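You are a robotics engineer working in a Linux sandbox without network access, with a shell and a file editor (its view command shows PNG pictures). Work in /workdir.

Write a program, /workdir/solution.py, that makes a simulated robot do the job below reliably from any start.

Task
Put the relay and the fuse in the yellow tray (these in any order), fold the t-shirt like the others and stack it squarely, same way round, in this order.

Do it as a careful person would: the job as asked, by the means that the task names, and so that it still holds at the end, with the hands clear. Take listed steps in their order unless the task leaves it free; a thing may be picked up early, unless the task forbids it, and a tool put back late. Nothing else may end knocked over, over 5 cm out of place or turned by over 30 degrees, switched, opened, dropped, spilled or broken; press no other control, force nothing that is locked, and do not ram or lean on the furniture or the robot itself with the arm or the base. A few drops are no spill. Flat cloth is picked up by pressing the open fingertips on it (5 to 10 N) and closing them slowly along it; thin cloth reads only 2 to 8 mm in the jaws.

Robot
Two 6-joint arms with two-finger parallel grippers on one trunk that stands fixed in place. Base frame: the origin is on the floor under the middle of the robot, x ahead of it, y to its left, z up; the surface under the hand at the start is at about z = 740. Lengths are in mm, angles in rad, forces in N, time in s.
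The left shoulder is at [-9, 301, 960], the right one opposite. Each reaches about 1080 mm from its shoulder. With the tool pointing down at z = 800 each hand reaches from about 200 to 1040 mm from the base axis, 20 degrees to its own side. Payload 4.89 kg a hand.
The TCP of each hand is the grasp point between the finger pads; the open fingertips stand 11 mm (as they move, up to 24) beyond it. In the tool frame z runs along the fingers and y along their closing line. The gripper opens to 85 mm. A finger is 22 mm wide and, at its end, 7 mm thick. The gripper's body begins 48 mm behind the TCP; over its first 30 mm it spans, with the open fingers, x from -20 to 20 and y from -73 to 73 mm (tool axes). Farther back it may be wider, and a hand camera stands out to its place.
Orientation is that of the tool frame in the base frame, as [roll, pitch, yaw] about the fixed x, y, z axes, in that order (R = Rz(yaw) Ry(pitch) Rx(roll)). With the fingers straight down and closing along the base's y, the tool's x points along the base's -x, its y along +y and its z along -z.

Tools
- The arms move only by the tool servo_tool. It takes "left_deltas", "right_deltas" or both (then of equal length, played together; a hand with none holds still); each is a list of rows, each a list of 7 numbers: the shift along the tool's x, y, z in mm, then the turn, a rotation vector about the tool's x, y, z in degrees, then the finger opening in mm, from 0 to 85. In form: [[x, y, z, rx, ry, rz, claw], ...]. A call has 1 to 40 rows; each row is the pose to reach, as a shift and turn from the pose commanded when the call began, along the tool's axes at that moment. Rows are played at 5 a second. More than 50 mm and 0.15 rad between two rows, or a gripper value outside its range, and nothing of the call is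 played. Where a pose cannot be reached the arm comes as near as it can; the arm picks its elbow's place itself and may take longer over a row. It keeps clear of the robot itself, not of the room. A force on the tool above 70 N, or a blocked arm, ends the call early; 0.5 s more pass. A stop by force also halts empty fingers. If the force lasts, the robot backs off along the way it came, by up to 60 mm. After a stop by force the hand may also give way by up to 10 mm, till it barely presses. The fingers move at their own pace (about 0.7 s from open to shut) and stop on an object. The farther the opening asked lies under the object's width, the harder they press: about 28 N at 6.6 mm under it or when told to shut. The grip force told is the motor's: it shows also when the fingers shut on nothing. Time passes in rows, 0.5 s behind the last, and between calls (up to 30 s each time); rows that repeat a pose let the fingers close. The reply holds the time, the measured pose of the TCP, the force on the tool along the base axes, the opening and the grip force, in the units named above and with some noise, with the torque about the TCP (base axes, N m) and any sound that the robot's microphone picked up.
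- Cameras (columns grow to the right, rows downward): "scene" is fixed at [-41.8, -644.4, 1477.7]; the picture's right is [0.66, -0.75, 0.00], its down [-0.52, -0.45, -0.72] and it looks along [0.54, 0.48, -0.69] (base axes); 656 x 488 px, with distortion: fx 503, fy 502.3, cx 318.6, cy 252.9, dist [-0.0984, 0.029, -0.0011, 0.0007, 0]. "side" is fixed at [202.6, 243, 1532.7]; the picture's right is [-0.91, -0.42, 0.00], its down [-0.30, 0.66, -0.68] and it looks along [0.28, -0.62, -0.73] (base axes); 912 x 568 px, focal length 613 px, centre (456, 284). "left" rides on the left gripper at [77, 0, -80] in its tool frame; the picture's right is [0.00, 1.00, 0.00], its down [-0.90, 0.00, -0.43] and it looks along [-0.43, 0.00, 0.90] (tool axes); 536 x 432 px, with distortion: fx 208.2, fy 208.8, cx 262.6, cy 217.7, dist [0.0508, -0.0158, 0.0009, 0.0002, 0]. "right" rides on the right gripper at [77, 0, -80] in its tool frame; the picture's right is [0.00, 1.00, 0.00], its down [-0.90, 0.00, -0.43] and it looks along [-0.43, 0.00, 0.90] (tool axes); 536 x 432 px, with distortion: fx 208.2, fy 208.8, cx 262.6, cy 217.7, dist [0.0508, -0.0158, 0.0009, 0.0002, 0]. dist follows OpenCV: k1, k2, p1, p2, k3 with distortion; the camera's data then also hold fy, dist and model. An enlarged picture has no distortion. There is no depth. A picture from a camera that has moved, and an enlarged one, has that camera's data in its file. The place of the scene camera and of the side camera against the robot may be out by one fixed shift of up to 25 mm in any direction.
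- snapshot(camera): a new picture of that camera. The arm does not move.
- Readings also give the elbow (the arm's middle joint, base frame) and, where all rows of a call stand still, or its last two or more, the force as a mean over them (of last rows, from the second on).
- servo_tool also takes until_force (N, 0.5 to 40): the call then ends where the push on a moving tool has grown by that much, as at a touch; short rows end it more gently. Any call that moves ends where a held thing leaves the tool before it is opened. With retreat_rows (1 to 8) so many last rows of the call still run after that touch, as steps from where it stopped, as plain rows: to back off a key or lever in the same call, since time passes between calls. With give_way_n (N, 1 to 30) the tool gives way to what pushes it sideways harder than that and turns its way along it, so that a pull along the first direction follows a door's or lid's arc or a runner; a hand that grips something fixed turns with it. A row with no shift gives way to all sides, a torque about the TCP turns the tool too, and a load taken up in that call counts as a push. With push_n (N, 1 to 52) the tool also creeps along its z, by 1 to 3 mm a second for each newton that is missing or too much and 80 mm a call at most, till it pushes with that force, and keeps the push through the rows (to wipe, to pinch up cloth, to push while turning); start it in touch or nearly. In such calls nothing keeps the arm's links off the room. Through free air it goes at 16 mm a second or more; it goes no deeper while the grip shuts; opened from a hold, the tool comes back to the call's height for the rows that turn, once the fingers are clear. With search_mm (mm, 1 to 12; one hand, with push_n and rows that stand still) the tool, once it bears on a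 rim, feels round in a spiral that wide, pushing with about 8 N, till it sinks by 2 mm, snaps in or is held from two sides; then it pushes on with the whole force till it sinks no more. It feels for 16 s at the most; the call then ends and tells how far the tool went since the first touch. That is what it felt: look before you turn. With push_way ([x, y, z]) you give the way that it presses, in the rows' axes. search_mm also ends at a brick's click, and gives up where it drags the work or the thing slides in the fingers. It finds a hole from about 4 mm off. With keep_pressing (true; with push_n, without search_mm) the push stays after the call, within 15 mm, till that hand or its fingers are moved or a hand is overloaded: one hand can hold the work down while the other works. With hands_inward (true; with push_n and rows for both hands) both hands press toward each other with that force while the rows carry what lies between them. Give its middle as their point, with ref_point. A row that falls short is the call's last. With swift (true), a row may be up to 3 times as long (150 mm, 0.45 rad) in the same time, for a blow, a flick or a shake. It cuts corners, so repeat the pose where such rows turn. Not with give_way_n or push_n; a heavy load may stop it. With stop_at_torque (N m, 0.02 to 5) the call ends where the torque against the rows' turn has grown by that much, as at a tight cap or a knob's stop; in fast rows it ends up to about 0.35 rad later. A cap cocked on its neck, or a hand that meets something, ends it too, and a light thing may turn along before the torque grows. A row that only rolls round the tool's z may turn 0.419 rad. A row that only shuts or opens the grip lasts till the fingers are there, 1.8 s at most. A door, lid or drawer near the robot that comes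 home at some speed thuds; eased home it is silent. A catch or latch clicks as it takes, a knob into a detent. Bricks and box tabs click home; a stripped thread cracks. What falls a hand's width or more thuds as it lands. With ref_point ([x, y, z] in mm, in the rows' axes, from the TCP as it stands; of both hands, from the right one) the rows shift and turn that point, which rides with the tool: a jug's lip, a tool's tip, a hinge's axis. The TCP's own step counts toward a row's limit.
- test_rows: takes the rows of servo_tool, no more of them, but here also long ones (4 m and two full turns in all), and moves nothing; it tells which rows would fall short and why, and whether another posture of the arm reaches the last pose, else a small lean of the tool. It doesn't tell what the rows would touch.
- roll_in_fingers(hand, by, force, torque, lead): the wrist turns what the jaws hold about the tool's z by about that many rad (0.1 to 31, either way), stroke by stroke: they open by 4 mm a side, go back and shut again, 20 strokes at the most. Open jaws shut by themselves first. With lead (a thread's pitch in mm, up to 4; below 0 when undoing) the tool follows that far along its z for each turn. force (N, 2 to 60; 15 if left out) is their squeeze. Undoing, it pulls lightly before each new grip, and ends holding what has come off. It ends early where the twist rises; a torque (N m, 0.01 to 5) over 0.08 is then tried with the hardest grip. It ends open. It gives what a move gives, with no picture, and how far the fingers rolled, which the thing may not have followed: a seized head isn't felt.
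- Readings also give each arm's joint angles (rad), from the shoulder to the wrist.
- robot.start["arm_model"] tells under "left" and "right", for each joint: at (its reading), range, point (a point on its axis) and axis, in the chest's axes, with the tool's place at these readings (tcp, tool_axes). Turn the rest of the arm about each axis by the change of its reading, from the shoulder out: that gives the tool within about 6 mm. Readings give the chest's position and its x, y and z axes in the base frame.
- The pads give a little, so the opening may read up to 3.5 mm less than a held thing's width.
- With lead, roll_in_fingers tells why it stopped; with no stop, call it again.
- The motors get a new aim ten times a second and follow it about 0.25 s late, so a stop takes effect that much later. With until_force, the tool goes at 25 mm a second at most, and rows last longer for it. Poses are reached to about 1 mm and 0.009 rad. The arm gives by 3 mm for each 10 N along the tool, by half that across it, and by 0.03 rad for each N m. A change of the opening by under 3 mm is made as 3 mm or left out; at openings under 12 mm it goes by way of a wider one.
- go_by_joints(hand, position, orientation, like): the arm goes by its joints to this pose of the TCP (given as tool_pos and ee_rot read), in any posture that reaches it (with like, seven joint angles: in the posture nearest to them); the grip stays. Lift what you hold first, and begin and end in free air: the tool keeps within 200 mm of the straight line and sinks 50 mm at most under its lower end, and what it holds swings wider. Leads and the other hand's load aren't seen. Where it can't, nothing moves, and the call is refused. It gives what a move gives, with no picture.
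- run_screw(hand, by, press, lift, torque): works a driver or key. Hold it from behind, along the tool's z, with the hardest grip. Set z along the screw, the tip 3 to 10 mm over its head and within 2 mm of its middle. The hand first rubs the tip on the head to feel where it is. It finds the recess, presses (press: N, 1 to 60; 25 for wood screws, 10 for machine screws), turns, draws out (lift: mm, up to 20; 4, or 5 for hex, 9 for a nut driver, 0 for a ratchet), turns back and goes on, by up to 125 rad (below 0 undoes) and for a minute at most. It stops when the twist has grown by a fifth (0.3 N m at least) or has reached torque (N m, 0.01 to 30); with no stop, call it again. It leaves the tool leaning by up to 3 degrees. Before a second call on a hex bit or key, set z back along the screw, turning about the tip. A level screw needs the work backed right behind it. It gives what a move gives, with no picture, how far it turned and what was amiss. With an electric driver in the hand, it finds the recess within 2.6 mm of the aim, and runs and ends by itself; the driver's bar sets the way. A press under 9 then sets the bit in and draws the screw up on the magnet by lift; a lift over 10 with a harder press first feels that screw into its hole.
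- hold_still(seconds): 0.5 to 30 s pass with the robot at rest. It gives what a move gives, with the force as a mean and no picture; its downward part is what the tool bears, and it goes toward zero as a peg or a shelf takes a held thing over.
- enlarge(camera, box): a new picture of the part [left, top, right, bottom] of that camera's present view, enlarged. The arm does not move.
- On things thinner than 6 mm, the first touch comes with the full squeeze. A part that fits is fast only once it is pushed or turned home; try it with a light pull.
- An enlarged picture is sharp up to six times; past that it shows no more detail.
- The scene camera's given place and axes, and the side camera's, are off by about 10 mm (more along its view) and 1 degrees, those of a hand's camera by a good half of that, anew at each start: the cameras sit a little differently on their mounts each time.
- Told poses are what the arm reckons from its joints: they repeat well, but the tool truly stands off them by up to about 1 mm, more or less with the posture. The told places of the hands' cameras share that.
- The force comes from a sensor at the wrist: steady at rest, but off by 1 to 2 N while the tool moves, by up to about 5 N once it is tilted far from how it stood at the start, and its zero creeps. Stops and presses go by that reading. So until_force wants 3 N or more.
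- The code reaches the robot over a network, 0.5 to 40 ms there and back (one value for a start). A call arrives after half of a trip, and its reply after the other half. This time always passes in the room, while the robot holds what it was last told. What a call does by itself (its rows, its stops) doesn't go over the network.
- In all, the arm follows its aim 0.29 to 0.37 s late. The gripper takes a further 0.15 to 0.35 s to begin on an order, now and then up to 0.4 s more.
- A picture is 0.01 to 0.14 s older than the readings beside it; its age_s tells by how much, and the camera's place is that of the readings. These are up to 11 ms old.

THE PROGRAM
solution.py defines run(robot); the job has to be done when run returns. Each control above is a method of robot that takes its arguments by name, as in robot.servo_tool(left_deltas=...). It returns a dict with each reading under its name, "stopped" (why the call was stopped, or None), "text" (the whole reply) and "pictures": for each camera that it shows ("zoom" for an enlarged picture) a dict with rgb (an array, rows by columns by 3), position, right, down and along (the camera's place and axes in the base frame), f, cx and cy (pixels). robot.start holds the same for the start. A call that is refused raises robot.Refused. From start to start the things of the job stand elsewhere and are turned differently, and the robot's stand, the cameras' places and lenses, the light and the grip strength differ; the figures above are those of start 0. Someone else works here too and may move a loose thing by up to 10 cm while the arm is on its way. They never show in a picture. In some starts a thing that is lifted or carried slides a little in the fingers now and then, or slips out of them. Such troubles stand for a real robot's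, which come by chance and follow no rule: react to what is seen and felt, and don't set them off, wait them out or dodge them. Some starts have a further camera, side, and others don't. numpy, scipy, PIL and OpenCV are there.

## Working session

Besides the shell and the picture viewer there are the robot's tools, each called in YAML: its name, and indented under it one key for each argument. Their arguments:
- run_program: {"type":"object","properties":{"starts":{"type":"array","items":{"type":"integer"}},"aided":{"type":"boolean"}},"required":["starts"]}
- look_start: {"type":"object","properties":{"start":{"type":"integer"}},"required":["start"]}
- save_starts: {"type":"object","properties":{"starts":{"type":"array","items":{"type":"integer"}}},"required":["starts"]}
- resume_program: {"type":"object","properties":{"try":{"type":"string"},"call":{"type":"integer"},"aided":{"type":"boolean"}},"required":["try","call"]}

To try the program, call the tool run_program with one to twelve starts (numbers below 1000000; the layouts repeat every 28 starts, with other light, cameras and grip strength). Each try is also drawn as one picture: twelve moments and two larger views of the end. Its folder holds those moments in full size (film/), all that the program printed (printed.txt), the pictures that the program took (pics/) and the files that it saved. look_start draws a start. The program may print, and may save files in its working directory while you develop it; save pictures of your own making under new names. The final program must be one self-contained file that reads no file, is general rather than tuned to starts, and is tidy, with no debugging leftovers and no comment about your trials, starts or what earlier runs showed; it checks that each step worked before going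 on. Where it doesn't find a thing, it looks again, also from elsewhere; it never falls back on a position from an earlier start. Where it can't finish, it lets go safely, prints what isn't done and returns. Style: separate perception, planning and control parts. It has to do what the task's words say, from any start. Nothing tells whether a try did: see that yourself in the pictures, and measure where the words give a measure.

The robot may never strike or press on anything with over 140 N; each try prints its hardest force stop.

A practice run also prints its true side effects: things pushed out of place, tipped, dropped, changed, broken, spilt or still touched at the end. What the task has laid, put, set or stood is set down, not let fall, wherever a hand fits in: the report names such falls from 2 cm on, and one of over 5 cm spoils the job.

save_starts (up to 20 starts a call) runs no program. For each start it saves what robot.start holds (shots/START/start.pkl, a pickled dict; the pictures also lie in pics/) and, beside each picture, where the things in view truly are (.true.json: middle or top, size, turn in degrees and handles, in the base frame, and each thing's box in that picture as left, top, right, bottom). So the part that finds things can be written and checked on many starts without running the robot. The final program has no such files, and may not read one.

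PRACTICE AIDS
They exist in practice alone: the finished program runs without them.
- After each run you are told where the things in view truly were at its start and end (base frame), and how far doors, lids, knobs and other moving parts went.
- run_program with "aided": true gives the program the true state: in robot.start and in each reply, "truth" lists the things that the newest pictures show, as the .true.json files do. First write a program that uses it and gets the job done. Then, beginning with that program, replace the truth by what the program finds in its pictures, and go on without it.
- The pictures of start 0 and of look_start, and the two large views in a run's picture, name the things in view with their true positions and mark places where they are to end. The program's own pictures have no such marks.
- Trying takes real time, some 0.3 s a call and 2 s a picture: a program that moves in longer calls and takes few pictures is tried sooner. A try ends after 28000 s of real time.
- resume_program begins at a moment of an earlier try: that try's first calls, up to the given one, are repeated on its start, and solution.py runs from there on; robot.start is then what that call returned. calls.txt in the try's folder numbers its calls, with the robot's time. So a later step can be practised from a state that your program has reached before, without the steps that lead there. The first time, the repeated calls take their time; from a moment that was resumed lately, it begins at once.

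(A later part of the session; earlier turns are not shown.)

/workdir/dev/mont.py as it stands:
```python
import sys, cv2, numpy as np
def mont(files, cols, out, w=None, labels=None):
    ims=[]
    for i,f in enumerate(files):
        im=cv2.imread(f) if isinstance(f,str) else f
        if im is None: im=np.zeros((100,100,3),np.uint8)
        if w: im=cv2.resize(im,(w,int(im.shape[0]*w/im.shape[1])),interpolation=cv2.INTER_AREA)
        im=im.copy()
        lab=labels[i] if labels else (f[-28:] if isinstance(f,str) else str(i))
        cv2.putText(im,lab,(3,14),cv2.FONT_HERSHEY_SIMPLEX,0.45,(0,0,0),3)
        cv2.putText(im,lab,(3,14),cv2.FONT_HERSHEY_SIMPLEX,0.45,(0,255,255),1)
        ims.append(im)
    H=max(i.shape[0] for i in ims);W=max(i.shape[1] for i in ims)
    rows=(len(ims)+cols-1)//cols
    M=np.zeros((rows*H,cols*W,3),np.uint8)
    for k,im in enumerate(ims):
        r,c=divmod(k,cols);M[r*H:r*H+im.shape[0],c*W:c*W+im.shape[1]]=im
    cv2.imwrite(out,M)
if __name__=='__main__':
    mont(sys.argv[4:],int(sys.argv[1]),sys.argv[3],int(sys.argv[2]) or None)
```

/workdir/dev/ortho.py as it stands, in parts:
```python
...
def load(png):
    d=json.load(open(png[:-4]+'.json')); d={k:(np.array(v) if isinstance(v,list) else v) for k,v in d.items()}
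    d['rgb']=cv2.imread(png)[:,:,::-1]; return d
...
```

```bash
cd /workdir; cat sim/world.py; sed -n 1,60p sim/cloth.py; grep -n "def \|^class" sim/cloth.py | tail -25
```

```text
"""Stand-in robot + scene for debugging program logic."""
import os, json, glob, pickle, time, numpy as np, cv2
from scipy.spatial.transform import Rotation as Rot
import cloth as C
from cloth import N, F, P, U, ORIGIN
V = lambda *a: np.array(a, float); Z = V(0, 0, 1); SIDE = {'left': 1, 'right': -1}; norm = np.linalg.norm
NEAR = {**dict.fromkeys((6, 15, 20, 24, 25, 26), 190), **dict.fromkeys((0, 1, 5, 22), 240), 4: 290, 18: 290, **dict.fromkeys((7, 8, 10, 16, 19, 23), 390), **dict.fromkeys((14, 17, 27), 440), **dict.fromkeys((2, 11, 12, 13, 21), 490), 9: 540, 3: 590}
def Rz(d): a = np.radians(d); return np.array([[np.cos(a), -np.sin(a), 0], [np.sin(a), np.cos(a), 0], [0, 0, 1]])
def ext(g): return 24 - 13 * (g / 85) ** 2
def arm(h, p, R):
    b = V(60, 420 * SIDE[h], 960); tz = R[:, 2]; W = p - 242 * tz; dd = (W - b)[:2]; rr = norm(dd)
    a = np.arctan2(dd[1], dd[0]) + SIDE[h] * np.arcsin(min(1, 134 / rr)); d = V(np.cos(a), np.sin(a), 0); n = V(-d[1], d[0], 0)
    u = np.cross(tz, n); s = norm(u); u /= max(s, 1e-9); W1 = W - 100 * u; r, z = (W1 - b) @ d, W1[2] - 960; L = np.hypot(r, z)
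    spin = np.degrees(np.arctan2(-R[:, 1] @ u, -R[:, 0] @ u))
    el = np.arctan2(z, r) + np.arccos(np.clip((425 ** 2 + L * L - 392 ** 2) / (850 * L), -1, 1)); E = b + 425 * (np.cos(el) * d + np.sin(el) * Z); i = -SIDE[h] * n
    why = 'too far' if L > 811 else 'too near' if L < 200 or (r < 230 and W1[2] < 900) else 'spin' if abs(spin) > 170 else 'wrist' if s < .2 else 'body' if abs((E + 138 * i)[1]) < 130 and (E + 138 * i)[0] < 30 or abs(E[1]) < 230 and E[0] < -100 else None
    caps = [(b + 138 * i, E + 138 * i, 62), (E + 138 * i, E, 60), (E, W1 - 127 * i, 45), (W1 - 165 * i, W1 - 30 * i, 42), (W1 - 30 * u, W - 30 * u, 42), (W - 25 * tz, p - 85 * tz, 42), (p + R @ V(77, -12, -90), p + R @ V(77, 12, -90), 20)]
    return dict(why=why, L=L, spin=spin, caps=caps, elbow=E, q1=a)
def segdist(a, b, c, d):
    u, v, w = b - a, d - c, a - c; A, B, Cc, D, E = u @ u + 1e-9, u @ v, v @ v + 1e-9, u @ w, v @ w; den = A * Cc - B * B
    s = min(max((B * E - Cc * D) / den, 0), 1) if den > 1e-6 else 0; t = min(max((B * s + E) / Cc, 0), 1); s = min(max((B * t - D) / A, 0), 1)
    return norm(w + s * u - t * v)
def spheres(g):
    e = ext(g); S = []
    for s in (1, -1): S += [(5, s * (g / 2 + 5), e - 5, 6), (-5, s * (g / 2 + 5), e - 5, 6), (0, s * (g / 2 + 7), e - 18, 8), (0, s * (g / 2 + 9), e - 34, 10), (0, s * (g * .3 + 30), -42, 16)]
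    return np.array(S + [(0, 0, -84, 36), (0, 0, -135, 40), (0, 0, -190, 40), (77, 0, -92, 22), (0, 0, -245, 48)])
def boxmesh(c, R, size):
    v = np.array([[x, y, z] for x in (-.5, .5) for y in (-.5, .5) for z in (-.5, .5)]) * size; Q = [(0, 1, 3, 2), (4, 6, 7, 5), (0, 4, 5, 1), (2, 3, 7, 6), (0, 2, 6, 4), (1, 5, 7, 3)]
    vs = np.array([v[i] for q in Q for i in q]) @ R.T + c; ns = np.repeat(np.array([[-1, 0, 0], [1, 0, 0], [0, -1, 0], [0, 1, 0], [0, 0, -1], [0, 0, 1]]), 4, 0) @ R.T
    return vs, ns, np.array([[4 * k, 4 * k + a, 4 * k + a + 1] for k in range(6) for a in (1, 2)])
def cylmesh(a, b, r, n=10, m=4):
    z = (b - a) / norm(b - a); x = np.cross(z, V(.3, .5, .8)); x /= norm(x); y = np.cross(z, x); t = np.arange(n) * 2 * np.pi / n; ring = np.outer(np.cos(t), x) + np.outer(np.sin(t), y)
    vs = [a + 0 * ring] + [a + (b - a) * k / m + r * ring for k in range(m + 1)] + [b + 0 * ring]; ns = [-z + 0 * ring] + [ring] * (m + 1) + [z + 0 * ring]
    return np.vstack(vs), np.vstack(ns), np.array([t for k in range(m + 2) for i in range(n) for t in ((k * n + i, k * n + (i + 1) % n, k * n + n + i), (k * n + (i + 1) % n, k * n + n + (i + 1) % n, k * n + n + i))])
def gridmesh(c, R, w, l, n=8):
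    g = np.array([[x, y, 0] for x in np.linspace(-l / 2, l / 2, n + 1) for y in np.linspace(-w / 2, w / 2, n + 1)]); m = n + 1
    return g @ R.T + c, np.tile(Z, (len(g), 1)), np.array([t for i in range(n) for j in range(n) for t in ((i * m + j, i * m + j + 1, i * m + m + j), (i * m + j + 1, i * m + m + j + 1, i * m + m + j))]), g
class Refused(Exception): pass
class Hand: pass
class World:
    Refused = Refused
    def __init__(s, start, out=None, aided=False, mu=.6, heap=None, top_only=0., **ck):
        s.rng = rng = np.random.RandomState(start); k = start % 28; s.out = out; s.aided = aided; s.t = 0; s.calls = 0; s.notes = []; s.awake_t = 0; s.frames = []; s.next_frame = 0; s.top_only = top_only
        st = pickle.load(open(f'/workdir/shots/{k}/start.pkl', 'rb')); th = {}
        for f in glob.glob(f'/workdir/shots/{k}/pics/*.true.json'):
            for t in json.load(open(f))['things']: th.setdefault(t['name'], {}).update(t)
        lay = json.load(open('/workdir/sim/layouts.json'))[str(k)]; s.near, s.y0, s.pile = lay['near'], lay['y0'], lay['pile']; s.tray = lay['tray']
        s.things = {n: dict(p=V(*lay[n][:2], 740 + sz[2] / 2), R=Rz(lay[n][2]), size=V(*sz), held=None) for n, sz in (('relay', (28, 22, 36)), ('fuse', (22, 22, 50)))}
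        s.c = C.Cloth(**ck); C.box(0, (s.near + 1000, -250, 640), (2000, 3000, 200), 0, 12, mu); C.box(1, (*s.pile[:2], 729), (372, 286, 100), s.pile[2], 12, mu * 1.2)
        C.box(2, (*s.tray[:2], 720), (130, 170, 100), s.tray[2], 10, .4); C.box(3, (s.near + 810, -250, 1200), (200, 3000, 2000), 0, 12, .4)
        s.reels = [(s.near + 610, s.y0 + 30, (225, 225, 225)), (s.near + 580, s.y0 - 900, (190, 30, 30)), (s.near + 560, s.y0 - 990, (50, 50, 55)), (s.near + 650, s.y0 - 1010, (200, 190, 30))]
        for i in (0, 1): C.box(4 + i, (*s.reels[i][:2], 736), (66, 66, 100), 0, 25, .4)
        hp = np.load(f'/workdir/sim/heap{start % 4 if heap is None else heap}.npy') if heap != -1 else None
        if hp is not None: s.c.set(hp @ Rz(rng.uniform(0, 360) if heap != 4 else 0).T + V(*lay['heap'], 0))
        s.h = {}; s.quiet = 0; s.att = []
        for n in SIDE:
            h = s.h[n] = Hand(); h.n = n; h.p = V(*st[n + '_tool_pos']); h.R = Rot.from_euler('xyz', st[n + '_ee_rot']).as_matrix(); h.g = h.gc = h.ga = 85.; h.F = V(0, 0, 0); h.cp, h.cR = h.p.copy(), h.R.copy(); h.state = 'open'; h.layers = 0; h.thing = None; h.press = 0; h.ghost = None
            h.err = (rng.randn(3) * 2.5, Rot.from_rotvec(rng.randn(3) * .0045).as_matrix())
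        s.cams = {n: {a: b for a, b in p.items() if a != 'rgb'} for n, p in st['pictures'].items()}; s.rays = {}; s.clear = 1e9; s.tension = 0; C.BT[:] = 0
        s.texture(); s.start = s.reply(); s.start.update({k: st[k] for k in ('chest position', 'chest axes', 'arm_model')}); s.start['pictures'] = {n: s.picture(n, False) for n in s.cams}; s.cpu = time.process_time()
    def note(s, t):
        if not any(n[1][:18] == t[:18] and s.t - n[0] < 3 for n in s.notes): s.notes.append((round(s.t, 1), t))
    def floor(s, p):
        q = Rz(-s.pile[2]) @ (p - V(*s.pile[:2], 0))
        if abs(q[0]) < 186 and abs(q[1]) < 143: return 779.
        q = Rz(-s.tray[2]) @ (p - V(*s.tray[:2], 0))
        if abs(q[0]) < 65 and abs(q[1]) < 85: return 744. if abs(q[0]) < 58 and abs(q[1]) < 78 else 770.
        return 740. if p[0] > s.near else 0.
    def hits(s, o, d, lo, hi):
        x = s.c.x; t = s.c.tri; m = norm(x[t[:, 0]] - o - d * (lo + hi) / 2, axis=1) < 45 + (hi - lo) / 2; t = t[m]; a = x[t[:, 0]]; e1 = x[t[:, 1]] - a; e2 = x[t[:, 2]] - a
        pv = np.cross(d, e2); det = (e1 * pv).sum(1) + 1e-12; tv = o - a; u = (tv * pv).sum(1) / det; qv = np.cross(tv, e1); v = qv @ d / det; k = (e2 * qv).sum(1) / det
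        return [(t[i], V(1 - u[i] - v[i], u[i], v[i]), k[i]) for i in np.argsort(k) if u[i] >= 0 and v[i] >= 0 and u[i] + v[i] <= 1 and lo < k[i] < hi]
    def grasp(s, h):
        if h.state == 'open' and h.gc < 8 and h.g < h.g0 - 1:
            h.state = 'closing'; h.pinched = 0
            for sg in (1, -1):
                tip = h.p + h.R @ V(0, sg * (h.g / 2 + 3), ext(h.g)); gap = tip[2] - 11 * abs(h.R[2, 0]) - s.floor(tip); hs = s.hits(tip, -Z, -14, gap + 16)
                if gap < 3 + 2.2 * len(hs) and hs:
                    if s.rng.rand() < s.top_only: hs = hs[:1]
                    for i, (t, b, k) in enumerate(hs): s.att.append(dict(h=h, t=t, b=b, sg=sg, loc=V(0, sg * (1 + 1.5 * (len(hs) - 1 - i)), -2 - (len(hs) - 1 - i) * 2.6), k=0, p0=b @ s.c.x[t])); h.pinched += 1
        if h.state == 'closing' and h.g < 14:
            h.state = 'shut'; h.layers = 0
            for x in (-7, 7):
                for z in (20, 6, -8):
                    hs = s.hits(h.p + h.R @ V(x, 0, z), h.R[:, 1], -16, 16); h.layers = max(h.layers, len(hs))
                    for i, (t, b, k) in enumerate(hs): s.att.append(dict(h=h, t=t, b=b, sg=0, loc=V(x, (i - (len(hs) - 1) / 2) * 2.6, z), k=0, p0=b @ s.c.x[t]))
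            h.layers = max(h.layers, h.pinched); s.reattach()
        if h.state != 'open' and h.gc > h.g + 1 and h.g > 2 * h.layers + 5: h.state = 'open'; h.ghost = h.p.copy(); h.layers = 0; s.att = [a for a in s.att if a['h'] is not h]; s.reattach()
        if h.state == 'open' and h.gc >= h.g: h.g0 = h.g
    def reattach(s):
        C.NEAR[:] = 0
        for a in s.att: C.NEAR[a['t']] = 1
    def tick(s, aim):
        dt = .02; s.t += dt; sp = []; old = []
        for n, h in s.h.items():
            S = spheres(h.g); old.append(S[:, :3] @ h.R.T + h.p); p, R, g = aim[n]; k = dt / .12
            h.cp += (p - h.cp) * k; h.R = h.R @ Rot.from_rotvec(Rot.from_matrix(h.R.T @ R).as_rotvec() * k).as_matrix(); h.gc = g
            low = 0. if h.state != 'shut' else 2. * h.layers
            for t in s.things.values():
                q = h.R.T @ (t['p'] - h.cp)
                if t['held'] is h or (t['held'] is None and abs(q[0]) < 18 and abs(q[1]) < h.g / 2 and -15 < q[2] < ext(h.g) + t['size'][2] / 2 - 5 and h.g > 15):
                    w = 22. if t['size'][2] > 40 else abs(h.R[:, 1] @ t['R']) @ t['size']; w = min(w, 28); low = max(low, w - 1)
                    if t['held'] is None and h.g <= w and g < w: t['held'] = h; q[1] = 0; t['loc'] = (q, h.R.T @ t['R']); h.thing = t
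                    if t['held'] is h:
                        t['p'] = h.p + h.R @ t['loc'][0]; t['R'] = h.R @ t['loc'][1]
                        if h.g > w + 1:
                            t['held'] = h.thing = None; z = s.floor(t['p']) + t['size'][2] / 2
                            if t['p'][2] - z > 10: s.note(f'DROP {t["p"][2] - z:.0f}')
                            t['p'][2] = z
            h.g += np.clip(max(g, low) - h.g, -2.4, 2.4); S = spheres(h.g); pen = 0
            if h.cp[2] < 900:
                for x in (-11, 11):
                    for y in (-1, 1): tip = h.cp + h.R @ V(x, y * (h.g / 2 + 3), ext(h.g)); pen = max(pen, s.floor(tip) + 3.5 - tip[2])
                if h.thing: q = h.cp + h.R @ h.thing['loc'][0]; pen = max(pen, s.floor(q) + h.thing['size'][2] / 2 - q[2])
            h.press = pen / .3; h.ghost = None if h.ghost is None or norm(h.ghost - h.p) > 70 else h.ghost; h.p = h.cp + Z * pen; sp.append(S[:, :3] @ h.R.T + h.p)
            if h.press > 40: s.note(f'PRESS {n} {h.press:.0f}')
            if h.thing is None: s.grasp(h)
        old = np.vstack(old); sp = np.vstack(sp); x = P[:s.c.n, :3]; moved = abs(sp - old).max(1) > .004; lo, hi = x.min(0) + ORIGIN - 50, x.max(0) + ORIGIN + 50
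        m = moved & (sp > lo).all(1) & (sp < hi).all(1); rad = np.tile(spheres(0)[:, 3], 2)
        if s.att or (m.any() and (norm(x[None] + ORIGIN - sp[m][:, None], axis=2).min(1) < rad[m] + 14).any()): s.quiet = 0
        if s.quiet < 15:
            s.awake_t += dt; N[C.NS] = len(sp); C.SP[:len(sp), :3] = old - ORIGIN; C.SV[:len(sp), :3] = (sp - old) / dt; C.SR[:len(sp)] = rad * np.concatenate([np.r_[[h.ghost is None] * 10, [1] * 5] for h in s.h.values()]); N[C.NA] = n = min(len(s.att), 200)
            for i, a in enumerate(s.att[:n]):
                h = a['h']; loc = a['loc'] + (V(0, a['sg'] * max(h.g - 2 * h.layers, 0) / 2, ext(h.g)) if a['sg'] else 0); tg = h.p + h.R @ loc
                if a['k'] == 0: a['off'] = a['p0'] - tg; a['at'] = a['p0']
                a['k'] += 1; tg = tg + a['off'] * max(0, 1 - a['k'] / 8); C.AI[i] = a['t']; C.AB[i, :3] = a['b']; C.AP[i, :3] = a['at'] - ORIGIN; C.AV[i, :3] = (tg - a['at']) / dt; a['at'] = tg
            C.AF[:n] = 0; C.step20ms(); s.quiet = s.quiet + 1 if np.percentile(norm(U[:s.c.n], axis=1), 98) < 3 else 0
            for h in s.h.values():
                h.F = .8 * h.F - .2 * sum((C.AF[i, :3] for i, a in enumerate(s.att[:n]) if a['h'] is h), V(0, 0, 0)) * (.15 / s.c.n) / C.DT ** 2 / 50 / 1000
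                if norm(h.F) > 20: s.note(f'TENSION {norm(h.F):.0f}')
            if C.BT[2:].any(): s.note('cloth on ' + ('tray' if C.BT[2] else 'wall' if C.BT[3] else 'reel')); C.BT[:] = 0
        if round(s.t / dt) % 10 == 0: s.check()
        if s.out and s.t >= s.next_frame and s.quiet < 15: s.frames.append(s.film()); s.next_frame = s.t + s.film_dt
    film_dt = 1.5
    def bodies(s, h): return arm(h.n, h.p, h.R)['caps'] + [(h.p + h.R @ V(0, y * (h.g * .3 + 30), -45), h.p + h.R @ V(0, y * (h.g / 2 + 4), ext(h.g) - 12), 13) for y in (-1, 1)]
    def check(s):
        a, b = (s.bodies(h) for h in s.h.values())
        d = min((segdist(p[0], p[1], q[0], q[1]) - p[2] - q[2], i, j) for i, p in enumerate(a) for j, q in enumerate(b) if norm(p[1] - q[1]) < 700) if norm(s.h['left'].p - s.h['right'].p) < 690 else (999,); s.clear = min(s.clear, d[0])
        if d[0] < 15: s.note(f'ARMS CLOSE {d[0]:.0f} {d[1:]}')
        for n, caps in (('left', a), ('right', b)):
            for i, (p, q, r) in enumerate(caps):
                for e in (p, q):
                    if i < 7 and e[2] - r < s.floor(e) + 12: s.note(f'LOW {n} part {i} {e[2] - r:.0f}')
                    if e[0] + r > s.near + 690: s.note(f'WALL {n} part {i}')
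    def reply(s, stopped=None, text=''):
        o = dict(clock=round(s.t, 1), stopped=stopped, text=text)
        for n, h in s.h.items():
            o.update({n + '_tool_pos': h.p.round(1).tolist(), n + '_ee_rot': Rot.from_matrix(h.R).as_euler('xyz').round(3).tolist(), n + '_contact_force': (h.F + Z * h.press + s.rng.randn(3) * .3).round(1).tolist(), n + '_moment': [0., 0., 0.], n + '_finger_gap': round(h.g, 1), n + '_grip_force': 20. if h.g > h.gc + .5 or h.gc < 1 else 0., n + '_elbow': arm(n, h.p, h.R)['elbow'].tolist()})
        if s.aided: o['truth'] = s.truth()
        return o
    def truth(s):
        x = s.c.x; return [dict(name='orange t-shirt', centre=x.mean(0).round().tolist(), top_z=x[:, 2].max(), own_corners=x[s.c.corners].round().tolist(), neck=x[s.c.neck].round().tolist()), dict(name='yellow tray', centre=[*s.tray[:2], 755], yaw=s.tray[2])] + [dict(name=n, centre=t['p'].tolist(), yaw=np.degrees(np.arctan2(t['R'][1, 0], t['R'][0, 0]))) for n, t in s.things.items()]
    def aim(s): return {n: (h.ap if hasattr(h, 'ap') else h.cp.copy(), h.aR if hasattr(h, 'aR') else h.R, h.ga) for n, h in s.h.items()}
    def idle(s, t):
        a = s.aim()
        for _ in range(int(round(t / .02))): s.tick(a)
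    def enter(s): s.calls += 1; s.idle(min(time.process_time() - s.cpu, 30) + .02)
    def leave(s, o): s.cpu = time.process_time(); return o
< truncated lines 159-162 >
...values()}
        if len(m) != 1 or not 1 <= min(m) <= 40: raise Refused('rows')
        way = [a0]; text = ''; k = 3 if swift else 1
        for i in range(min(m)):
            w = dict(a0)
            for n, d in rows.items():
                p, R, _ = a0[n]; w[n] = (p + R @ d[i, :3], R @ Rot.from_rotvec(d[i, 3:6], degrees=True).as_matrix(), d[i, 6]); rv = Rot.from_matrix(way[-1][n][1].T @ w[n][1]).as_rotvec()
                if norm(w[n][0] - way[-1][n][0]) > 50 * k or norm(rv) > .15 * k or not 0 <= d[i, 6] <= 85: raise Refused(f'step {n} {i} {norm(w[n][0] - way[-1][n][0])} {norm(rv)}')
                why = arm(n, *w[n][:2])['why']
                if why and not text: text = f'{n} hand out of reach: {why}'; s.note(f'SHORT {n} {why} {w[n][0].round()}'); good = i
            way.append(w)
        if text: way = way[:good + 1]
        f0 = {n: h.F + Z * h.press for n, h in s.h.items()}; stopped = None; q = [a0] * 9
        for a, b in zip(way, way[1:] + [way[-1]]):
            dur = .2 if a is not b else .5
            if until_force: dur = max(dur, max(norm(a[n][0] - b[n][0]) for n in a) / 25)
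            if a is not b and all(norm(a[n][0] - b[n][0]) < .01 for n in a): dur = max(dur, min(1.8, max(abs(s.h[n].g - b[n][2]) / 120 + .6 * (abs(a[n][2] - b[n][2]) > 1) for n in a)))
            st = int(round(dur / .02)); rv = {n: Rot.from_matrix(a[n][1].T @ b[n][1]).as_rotvec() for n in a}
            for j in range(1, st + 1):
                t = j / st; q.append({n: (a[n][0] + t * (b[n][0] - a[n][0]), a[n][1] @ Rot.from_rotvec(t * rv[n]).as_matrix(), b[n][2]) for n in a}); s.tick(q.pop(0))
                df = max(norm(h.F + Z * h.press - f0[n]) for n, h in s.h.items() if n in rows)
                if df > 70 or (until_force and df > until_force): stopped = 'force'; break
            if stopped: break
        for n, h in s.h.items(): h.ap, h.aR, h.ga = (h.p.copy(), h.R.copy(), q[0][n][2]) if stopped else way[-1][n]
        if stopped: s.idle(.5)
        return s.leave(s.reply(stopped, text))
    def texture(s):
        p = s.c.pat; s.tex = []
        for L in (0, 1):
            im = np.ones((760, 900), 'f4'); u = np.linspace(-1, 1, 40); pts = lambda a: np.round(np.array(a) * 16 + (450 * 16, 20 * 16)).astype('i4')
            cv2.polylines(im, [pts(np.c_[u * (p['neck'] + 18), p['length'] - (p['drop'][L] + 18) * np.sqrt(1 - u * u) ** 1.3])], False, .7, 3, cv2.LINE_8, 4)
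            cv2.polylines(im, [pts([(-p['w'], 22), (p['w'], 22)])] + [pts([(g * p['w'], p['pit']), (g * p['w'], p['shoulder'])]) for g in (1, -1)], False, .8, 2, cv2.LINE_8, 4); s.tex.append(im)
        s.tex = np.hstack(s.tex)
    def meshes(s, skip=None):
        M = []; add = lambda m, col: M.append((m[0], m[1], m[2], np.tile(V(*col), (len(m[0]), 1)), 0))
        x = s.c.x
        for L in (1, -1):
            t = s.c.tri[s.c.tl == L]; fn = np.cross(x[t[:, 1]] - x[t[:, 0]], x[t[:, 2]] - x[t[:, 0]]); vn = np.stack([np.bincount(t.ravel(), np.repeat(fn[:, k], 3), len(x)) for k in range(3)], 1)
            M.append((x, vn / (norm(vn, axis=1)[:, None] + 1e-9), t, np.c_[s.c.uv + (450 + 900 * (L < 0), 20), np.zeros(len(x))], 1))
        R = Rz(s.pile[2]); add(boxmesh(V(*s.pile[:2], 749) + R @ V(-8, 12, 0), Rz(s.pile[2] + 2), V(372, 286, 18)), (190, 92, 42)); add(boxmesh(V(*s.pile[:2], 769), R, V(372, 286, 19)), (150, 70, 30))
        g = gridmesh(V(*s.pile[:2], 779), R, 286, 372); M.append((*g[:3], np.c_[450 - g[3][:, 1], 20 + s.c.pat['length'] - 186 + g[3][:, 0], g[3][:, 2]], 1))
        R = Rz(s.tray[2]); c = V(*s.tray[:2], 0); add(boxmesh(c + Z * 742, R, V(130, 170, 4)), (240, 205, 50))
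        for g in (1, -1): add(boxmesh(c + R @ V(g * 62.5, 0, 755), R, V(5, 170, 30)), (235, 195, 30)); add(boxmesh(c + R @ V(0, g * 82.5, 755), R, V(130, 5, 30)), (235, 195, 30))
        for x, y, col in s.reels: add(cylmesh(V(x, y, 740), V(x, y, 782), 29, m=1), col); add(cylmesh(V(x, y, 782), V(x, y, 786), 36, m=1), (60, 60, 65))
        t = s.things['relay']; add(boxmesh(t['p'], t['R'], t['size']), (175, 25, 35)); add(boxmesh(t['p'] + t['R'][:, 2] * 18, t['R'], V(20, 14, 1)), (230, 230, 230))
        t = s.things['fuse']; z = t['R'][:, 2]; add(cylmesh(t['p'] - 25 * z, t['p'] + 12 * z, 11, m=1), (228, 228, 222)); add(cylmesh(t['p'] + 12 * z, t['p'] + 25 * z, 6, m=1), (200, 200, 200))
        for n, h in s.h.items():
            for i, (a, b, r) in enumerate(arm(n, h.p, h.R)['caps']):
                if not (n == skip and i == 6): add(cylmesh(a, b + (h.R[:, 2] * 37 if i == 5 else 0), r - 5, m=6), (205, 205, 205) if i in (0, 2) else (55, 55, 58))
            for y in (1, -1):
                add(boxmesh(h.p + h.R @ V(0, y * (h.g / 2 + 3.5), ext(h.g) - 19), h.R, V(22, 7, 38)), (45, 45, 45)); add(cylmesh(h.p + h.R @ V(0, y * (h.g / 2 + 8), ext(h.g) - 38), h.p + h.R @ V(0, y * (h.g * .25 + 35), -62), 13, m=2), (40, 40, 40))
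        return M
    def render(s, cam, W, H, skip=None):
        pos, B = cam['position'], np.array([cam['right'], cam['down'], cam['along']]); f, fy = cam['f'], cam.get('fy', cam['f']); dist = np.array(cam.get('dist', np.zeros(5)), float); key = (W, H, f, cam['cx'])
        if key not in s.rays:
            px = np.stack(np.meshgrid(np.arange(W), np.arange(H)), -1).astype('f4'); r = cv2.undistortPoints(px.reshape(-1, 1, 2), np.array([[f, 0, cam['cx']], [0, fy, cam['cy']], [0, 0, 1]]), dist).reshape(H, W, 2); s.rays[key] = np.dstack([r, np.ones((H, W), 'f4')])
        d = s.rays[key] @ B.astype('f4'); tt = (740 - pos[2]) / np.minimum(d[..., 2], -1e-4); X, Y = pos[0] + tt * d[..., 0], pos[1] + tt * d[..., 1]; tw = (s.near + 710 - pos[0]) / np.maximum(d[..., 0], 1e-4)
        idx = np.where(tw < tt, 0, np.where(X < s.near, 1, np.where(Y > s.y0 + 90, 2, np.where(Y < s.y0 - 1110, 3, 4)))); idx[(idx == 1) & (d[..., 2] > -.1)] = 0
        img = np.array([(200, 198, 190), (90, 88, 82), (225, 205, 160), (185, 135, 75), (108, 145, 185)], 'f4')[idx]; C.ZB[:W * H] = (1 / np.where(idx == 1, 3000, np.minimum(np.minimum(tt, tw), 3000))).ravel(); C.IA[:W * H, 3] = -1
        n = m = 0
        for v, vn, t, a, kind in s.meshes(skip):
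            q = (v - pos) @ B.T; z = np.maximum(q[:, 2], 1); x, y = q[:, 0] / z, q[:, 1] / z; r2 = np.minimum(x * x + y * y, 3.2); k = 1 + dist[0] * r2 + dist[1] * r2 * r2; e = n + len(v)
            C.RV[n:e, 0] = cam['cx'] + f * (x * k + 2 * dist[2] * x * y + dist[3] * (r2 + 2 * x * x)); C.RV[n:e, 1] = cam['cy'] + fy * (y * k + dist[2] * (r2 + 2 * y * y) + 2 * dist[3] * x * y); C.RV[n:e, 2] = np.where(q[:, 2] > 8, 1 / z, -1)
            C.RA[n:e, :3] = vn; C.RA[n:e, 3] = kind; C.RB[n:e, :3] = a; C.RT[m:m + len(t)] = t + n; n = e; m += len(t)
        C.RN[:3] = m, W, H; C.raster(); A = C.IA[:W * H].reshape(H, W, 4); Bf = C.IB[:W * H].reshape(H, W, 4); z = 1 / C.ZB[:W * H].reshape(H, W); hit = A[..., 3] > -.5; cl = A[..., 3] > .5
        tex = cv2.remap(s.tex, np.ascontiguousarray(Bf[..., 0]), np.ascontiguousarray(Bf[..., 1]), cv2.INTER_LINEAR, borderMode=cv2.BORDER_REPLICATE)
        img[hit] = Bf[hit, :3]; img[cl] = tex[cl, None] * np.array((222, 118, 60), 'f4'); nn = A[hit, :3]; nn = nn * -np.sign((nn * d[hit]).sum(1))[:, None]; img[hit] *= (.72 + .3 * (nn @ V(-.35, .2, .91)))[:, None]
        ao = sum(np.clip((z - cv2.erode(z, np.ones((k, k)))) / (z / f * k) - .8, 0, 1) * (z - cv2.erode(z, np.ones((k, k))) < 90) for k in (3, 7, 13)); img *= (1 - .14 * cv2.blur(ao.astype('f4'), (2, 2)))[..., None]
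        return np.clip(cv2.GaussianBlur(img, (0, 0), .6), 0, 255).astype('u1')
    def camera(s, n):
        c = dict(s.cams[n]); true = c
        if n in s.h:
            h = s.h[n]; B = np.array([[0, 1, 0], [-.9026, 0, -.4305], [-.4305, 0, .9026]]) @ h.R.T; c.update(position=h.p + h.R @ V(77, 0, -80), right=B[0], down=B[1], along=B[2]); B = h.err[1] @ B
            true = dict(c, position=c['position'] + h.R @ h.err[0], right=B[0], down=B[1], along=B[2])
        c['age_s'] = .05; return c, {k: np.array(v) if isinstance(v, list) else v for k, v in true.items()}
    def save(s, name, c):
        if s.out: cv2.imwrite(f'{s.out}/pics/{s.calls:03d}_{name}.png', c['rgb'][..., ::-1]); json.dump({k: np.array(v).tolist() for k, v in c.items() if k != 'rgb'}, open(f'{s.out}/pics/{s.calls:03d}_{name}.json', 'w'))
        return c
    def picture(s, n, save=True):
        c, true = s.camera(n); c['rgb'] = s.render(true, *{'scene': (656, 488), 'side': (912, 568)}.get(n, (536, 432)), n); return s.save(n, c) if save else c
    def snapshot(s, camera):
        s.enter()
        if camera not in s.cams: raise Refused('camera')
        return s.leave(dict(pictures={camera: s.picture(camera)}, truth=s.truth() if s.aided else None, text=''))
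    def enlarge(s, camera, box):
        s.enter(); c, true = s.camera(camera); k = min(536 / (box[2] - box[0]), 434 / (box[3] - box[1]))
        for x in (c, true): x.pop('dist', None); x.pop('fy', None); x.update(f=s.cams[camera]['f'] * k, cx=268 + (s.cams[camera]['cx'] - (box[0] + box[2]) / 2) * k, cy=217 + (s.cams[camera]['cy'] - (box[1] + box[3]) / 2) * k)
        c['rgb'] = s.render(true, 536, 434, camera); return s.leave(dict(pictures={'zoom': s.save('zoom', c)}, truth=s.truth() if s.aided else None, text=''))
    def view(s, eye, at, f, W, H, up=Z):
        a = (at - eye) / norm(at - eye); r = np.cross(a, up); r /= norm(r); return s.render(dict(position=eye, right=r, down=np.cross(a, r), along=a, f=f, cx=W / 2, cy=H / 2), W, H)
    def film(s):
        c = V(s.near + 330, s.y0 - 500, 740); hi = s.c.x[:, 2].max() > 1050
        im = s.view(c + V(370, 1250, 800), c + V(0, 0, 420), 340, 300, 260) if hi else s.view(c + V(350, 0, 950), c + V(-20, 0, 0), 285, 300, 260, V(-1, 0, 0))
        cv2.putText(im, f'{s.t:.1f} #{s.calls}', (3, 12), 0, .42, (0, 0, 0), 1); return im
    def verdict(s):
        q = (s.c.x - V(*s.pile[:2], 779)) @ Rz(s.pile[2]); lo, hi = q.min(0), q.max(0); e = np.r_[hi[0] - 186, -186 - lo[0], hi[1] - 143, -143 - lo[1]]
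        m = np.zeros((400, 400), 'u1'); [cv2.fillConvexPoly(m, t, 1) for t in np.round(q[s.c.tri, :2] / 2 + 200).astype('i4')]; rect = cv2.minAreaRect(q[:, :2].astype('f4'))
        fr = s.c.near((0, s.c.pat['length'] - 150), 1); bk = s.c.near((0, s.c.pat['length'] - 150), -1); up = q[fr, 2] > q[bk, 2]; fill = m.sum() * 4 / (rect[1][0] * rect[1][1])
        tray = [bool(abs(Rz(-s.tray[2]) @ (t['p'] - V(*s.tray[:2], 0)))[:2].max() < 70) for t in s.things.values()]
        ok = abs(e).max() <= 25 and abs(e[0] + e[1]) <= 25 and abs(e[2] + e[3]) <= 25 and up and q[s.c.neck, 0] > 120 and abs(q[s.c.neck, 1]) < 30 and fill > .88
        return dict(ok=bool(ok), edges=e.round().tolist(), top=round(hi[2]), fill=float(round(fill, 2)), front=bool(up), neck=q[s.c.neck, :2].round().tolist(), tray=tray, t=round(s.t), awake=round(s.awake_t), clear=round(s.clear))
import numpy as np
from jit import Jit
J = Jit(); MV, MT, MC = 3000, 6000, 60000
P = J.array('P', 'v', MV); Q = J.array('Q', 'v', MV); U = J.array('U', 'v', MV); FB = J.array('FB', 'v', MV); RP = J.array('RP', 'v', MV)
E = J.array('E', 'i', 3 * MT, 2); EL = J.array('EL', 'f', 3 * MT, 3)
BI = J.array('BI', 'i', 3 * MT, 4); BK = J.array('BK', 'v', 3 * MT)
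T = J.array('T', 'i', MT, 3); CI = J.array('CI', 'i', MC, 4); CS = J.array('CS', 'f', MC)
HEAD = J.array('HEAD', 'i', 32768); NXT = J.array('NXT', 'i', MV); CELL = J.array('CELL', 'i', MV)
SP = J.array('SP', 'v', 64); SV = J.array('SV', 'v', 64); SR = J.array('SR', 'f', 64); SI = J.array('SI', 'i', 4000, 4); SB = J.array('SB', 'v', 4000)
AI = J.array('AI', 'i', 200, 3); AB = J.array('AB', 'v', 200); AP = J.array('AP', 'v', 200); AV = J.array('AV', 'v', 200); AF = J.array('AF', 'v', 200)
BX = J.array('BX', 'v', 6, 5); BT = J.array('BT', 'i', 6); NEAR = J.array('NEAR', 'i', MV)
N = J.array('N', 'i', 16); F = J.array('F', 'f', 16)
DT = 0.0004
J.const.update(NV=0, NE=1, NB=2, NT=3, NC=4, NS=5, NSC=6, NA=7, NBX=8, DT=DT, H=2.6, MUC=0, DRAG=1, TAU=2, VMAX=3, QD=4)
NV, NE, NB, NT, NC, NS, NSC, NA, NBX = range(9); MUC, DRAG, TAU, VMAX, QD = range(5)
@J.macro
def key(i, j, k): return (i & 31) + ((j & 31) << 5) + ((k & 31) << 10)
@J.kernel
def broad():
    vm = 0.0
    for i in range(N[NV]): HEAD[CELL[i]] = -1
    for i in range(N[NV]):
        p = P[i] * 0.03125
        k = key(int(X(p)), int(Y(p)), int(Z(p)))
        CELL[i] = k; NXT[i] = HEAD[k]; HEAD[k] = i
        vm = max(vm, dot(U[i], U[i]))
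    F[VMAX] = sqrt(vm)
    mg = (min(sqrt(vm), 1500.0) * 0.004 + 4.0) * vec(1, 1, 1)
    n = 0; m = 0
    for t in range(N[NT]):
        a = T[t, 0]; b = T[t, 1]; c = T[t, 2]
        pa = P[a]; pb = P[b]; pc = P[c]
        lo = min(min(pa, pb), pc) - mg; hi = max(max(pa, pb), pc) + mg
        e1 = pb - pa; e2 = pc - pa; nn = cross(e1, e2); ia = rcp(dot(nn, nn) + 0.001); nu = nn * sqrt(ia)
        g1 = cross(e2, nn) * ia; g2 = cross(nn, e1) * ia; ut = (U[a] + U[b] + U[c]) * 0.3333
        for i in range(int(X(lo) * 0.03125), int(X(hi) * 0.03125) + 1):
            for j in range(int(Y(lo) * 0.03125), int(Y(hi) * 0.03125) + 1):
                for k in range(int(Z(lo) * 0.03125), int(Z(hi) * 0.03125) + 1):
                    w = HEAD[key(i, j, k)]
                    while w >= 0:
                        v = w; w = NXT[w]
                        p = P[v]; o = max(lo - p, p - hi) ; o = max(o, 0.0)
                        if dot(o, o) > 0.0 or v == a or v == b or v == c: continue
                        r = p - pa; d = dot(r, nu); ur = U[v] - ut
                        if abs(d) > H + 1.0 + abs(dot(ur, nu)) * 0.006: continue
                        b1 = dot(r, g1); b2 = dot(r, g2)
                        if min(min(b1, b2), 1.0 - b1 - b2) < -0.06 - sqrt(dot(ur, ur)) * 0.0002: continue
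                        if n < 59000:
                            CI[n, 0] = v; CI[n, 1] = a; CI[n, 2] = b; CI[n, 3] = c
                            CS[n] = 1.0
                            if d < 0.0: CS[n] = -1.0
                            n += 1
        for s in range(N[NS]):
            r = SP[s] - pa; rr = SR[s] + 45.0
            if dot(r, r) > rr * rr: continue
            b1 = dot(r, g1); b2 = dot(r, g2); b0 = 1.0 - b1 - b2
            if b1 < 0.0: b1 = 0.0; b2 = min(max(dot(r, e2) / dot(e2, e2), 0.0), 1.0)
            elif b2 < 0.0: b2 = 0.0; b1 = min(max(dot(r, e1) / dot(e1, e1), 0.0), 1.0)
            elif b0 < 0.0:
                o = e2 - e1; b2 = min(max(dot(r - e1, o) / dot(o, o), 0.0), 1.0); b1 = 1.0 - b2
17:def key(i, j, k): return (i & 31) + ((j & 31) << 5) + ((k & 31) << 10)
19:def broad():
67:def forces():
77:def sub():
121:def step20ms():
129:def pattern(h=25., w=230., length=600., shoulder=570., pit=385., tip=None, low=None, neck=85., drop=(75., 20.)):
135:        def vid(i, j):
152:class Cloth:
153:    def __init__(s, Lg=22., shear=.05, comp=.1, mu_c=.5, drag=.7, tau=.0015, h=25., pat=None):
176:    def x(s): return P[:s.n, :3] + ORIGIN
177:    def set(s, x): P[:s.n, :3] = x - ORIGIN; U[:] = 0
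178:    def flat(s, hem, yaw, up=True):
181:def box(k, cen, size, yaw, rad, mu):
187:def raster():
```

```bash
cd /workdir/runs; python3 - <<'E'
import json,glob
L=json.load(open('/workdir/sim/layouts.json'))
for k in range(24):
    o=json.load(open((f'011_start{k}' if k<12 else f'012_start{k}')+'/out.json')); p=o['pile']; L[str(k)]['pile']=[p[0]-4,p[1]-2,p[2]]; m=o['mat']
    L[str(k)]['y0']=round((m[1]+495-5)/50)*50+5
    t=o['tray']; L[str(k)]['tray']=[t[0],t[1],t[2]-90]
L['24']['pile']=[435,-715,0]
json.dump(L,open('/workdir/sim/layouts.json','w'))
for k in (24,25,26,27): print(L[str(k)])
E
ls 010_start24/pics/*.png | xargs -n1 basename | tr '\n' ' '; cut -c1-170 010_start24/log.txt | tail -42; python3 ../dev/mont.py 3 520 ../view/a.png 010_start24/pics/{027,041,042,057,058}_*.png $(ls 010_start24/pics/*scene.png | tail -2) $(ls 010_start18/pics/*left.png | tail -2)
```

```text
{'near': 190, 'y0': 205.0, 'tray': [490.0, 205.0, -90.0], 'relay': [269.0, 185.0, -145.0], 'fuse': [319.0, 136.0, -176.0], 'heap': [588.0, -281.0], 'pile': [435, -715, 0]}
{'near': 190, 'y0': 105.0, 'tray': [490.0, 105.0, -90.0], 'relay': [273.0, 162.0, -4.0], 'fuse': [395.0, -23.0, 79.0], 'heap': [517.0, -272.0], 'pile': [462.20744819763274, -753.227692867256, -11.029026482473274]}
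{'near': 190, 'y0': 305.0, 'tray': [490.0, 305.0, -90.0], 'relay': [424.0, 200.0, -42.0], 'fuse': [280.0, 318.0, 89.0], 'heap': [561.0, -129.0], 'pile': [428.47609715749826, -546.9391479305301, 1.2074415384493342]}
{'near': 440, 'y0': 179.0, 'tray': [580.0, 179.0, -5.0], 'relay': [556.0, -41.0, 178.0], 'fuse': [702.0, -49.0, -139.0], 'heap': [798.0, -227.0], 'pile': [685.5432846311337, -702.4583740494553, 0.38493225499199113]}
000_left.png 000_right.png 000_scene.png 000_side.png 003_right.png 008_left.png 010_left.png 013_left.png 015_left.png 023_right.png 024_side.png 027_right.png 028_scene.png 030_right.png 035_side.png 036_scene.png 041_left.png 042_right.png 044_left.png 045_right.png 051_side.png 052_scene.png 057_left.png 058_right.png 060_left.png 061_right.png 067_side.png 068_scene.png 075_left.png 076_right.png 082_side.png 083_scene.png      [[471, -393, 837], [518, -248, 1069], [529, -303, 1552], [612, -372, 933]] [ 535. -259. 1260.] top 1587.0 open 0.08
[t=34.1 real=572] tip laid: L [530, 25, 1180] F[-0.2, 0.1, -0.1] g3.6 R [450, -495, 1300] F[-0.4, -0.6, 0.6] g85.1
     [[491, -382, 742], [512, -30, 741], [525, 31, 1182], [606, -301, 747]] [550.  15. 830.] top 1201.0 open 0.21
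     [[491, -382, 742], [512, -30, 741], [525, 31, 1182], [606, -301, 747]] [553.  19. 830.] top 1201.0 open 0.21
[t=38.7 real=648] down: L [530, 24, 1180] F[-0.1, -0.2, -0.4] g3.6 R [494, -360, 764] F[-2.3, 0.2, 9.8] g50.0
[t=43.2 real=707] pinched: L [530, 25, 1180] F[0.2, -0.6, -0.3] g3.6 R [494, -360, 768] F[-0.8, -0.3, 6.8] g4.3
corners 2 0
[t=45.8 real=747] stretched: L [816, 120, 1255] F[1.0, -0.4, -1.1] g3.6 R [815, -550, 1253] F[0.6, 0.8, -0.4] g4.3
     [[839, -587, 1241], [816, -310, 921], [810, 126, 1254], [861, -414, 844]] [865. -50. 944.] top 1278.0 open 0.18
[t=48.9 real=794] draped: L [305, 119, 776] F[0.6, -0.9, 0.3] g3.6 R [305, -550, 814] F[0.9, -0.6, 0.6] g4.0
[t=51.8 real=835] released: L [280, 119, 870] F[-0.1, -0.2, -0.2] g44.8 R [280, -550, 908] F[0.0, -1.1, 0.6] g44.8
[t=53.9 real=843] look: L [460, -45, 1181] F[0.1, 0.0, 0.2] g84.1 R [461, -386, 1180] F[0.2, -0.9, 1.0] g84.1
     [[320, -563, 815], [588, -317, 749], [289, 118, 753], [711, -426, 750]] [621. -58. 742.] top 817.0 open 0.56
try sleeves
     [[320, -563, 815], [588, -317, 749], [289, 118, 753], [711, -426, 750]] [621. -58. 742.] top 817.0 open 0.56
[t=57.3 real=863] down: L [342, 70, 765] F[-0.6, 0.2, 7.1] g46.1 R [678, -363, 764] F[-1.5, -0.4, 5.6] g45.5
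[t=66.4 real=1017] pinched: L [343, 69, 768] F[0.7, -1.4, 4.1] g5.2 R [678, -363, 767] F[-0.4, 0.6, 1.9] g3.2
[t=69.3 real=1059] stretched: L [815, 47, 1344] F[1.5, -0.2, -1.5] g4.9 R [815, -477, 1344] F[0.8, 1.0, 0.4] g3.2
     [[855, -427, 784], [875, 34, 844], [845, 54, 1275], [841, -506, 1283]] [ 887. -217. 1193.] top 1341.0 open 0.17
[t=72.7 real=1103] draped: L [295, 46, 776] F[1.0, 0.0, 0.6] g4.9 R [295, -477, 814] F[0.4, -0.5, 0.6] g3.2
[t=75.3 real=1125] released: L [270, 46, 870] F[0.0, -0.3, 0.4] g44.8 R [270, -477, 909] F[-0.1, -1.1, 0.4] g45.2
[t=77.2 real=1128] look: L [460, -45, 1181] F[0.1, -0.1, 0.7] g85.1 R [460, -385, 1180] F[-0.2, -0.9, 0.7] g85.1
     [[742, -438, 742], [744, 40, 743], [274, 103, 753], [313, -506, 766]] [ 434. -221.  746.] top 774.0 open 0.72
frame [(-238, 18), (238, -18), (335, 446), (-276, 451), (0, 310)]
try hem
hem 478.0041840821061
     [[742, -438, 742], [744, 40, 743], [274, 103, 753], [313, -506, 766]] [ 434. -221.  746.] top 774.0 open 0.72
[t=80.7 real=1146] down: L [726, 8, 765] F[0.5, 0.0, 3.6] g44.8 R [725, -406, 765] F[-0.8, -0.6, 6.1] g44.8
[t=85.1 real=1193] pinched: L [727, 8, 768] F[-1.0, -1.7, 1.0] g3.6 R [725, -405, 767] F[0.1, 0.0, 3.0] g4.3
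[t=88.0 real=1222] stretched: L [815, -17, 1394] F[2.4, -0.2, -2.2] g3.6 R [815, -413, 1394] F[1.0, 0.2, -0.6] g4.0
     [[856, -415, 1373], [851, -10, 1386], [856, -31, 841], [862, -456, 868]] [ 785. -250.  742.] top 1405.0 open 0.14
[t=91.8 real=1263] draped: L [240, -18, 776] F[0.7, -0.3, 1.9] g3.6 R [240, -412, 775] F[1.1, -1.1, 0.9] g4.0
[t=94.4 real=1285] released: L [215, -18, 870] F[0.4, 0.1, -0.1] g45.2 R [215, -412, 870] F[0.2, -1.0, 0.2] g45.2
no: a move was cut short: out of reach
try sleeves
no: a move was cut short: stopped in row 9 (right hand): the force on the tool passed its limit at 70 N (the readings are from after the stop); the commanded pose is now 
try side
     [[254, -406, 753], [259, 9, 755], [728, 46, 749], [689, -408, 759]] [ 782. -246.  746.] top 778.0 open 0.78
[t=100.7 real=1297] down: L [834, -38, 762] F[-3.1, -0.2, 8.8] g45.5 R [832, -428, 762] F[-1.8, 0.1, 6.5] g45.2
[t=104.3 real=1302] pinched: L [834, -38, 764] F[-1.1, -1.3, 5.3] g0.0 R [832, -428, 764] F[0.1, 0.3, 4.1] g0.0
[t=106.8 real=1305] stretched: L [822, -27, 1399] F[3.0, 0.2, -1.9] g0.0 R [833, -404, 1401] F[1.1, 0.7, -0.2] g0.0
     [[254, -406, 753], [259, 9, 755], [728, 46, 749], [689, -408, 759]] [ 782. -246.  746.] top 778.0 open 0.78
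```

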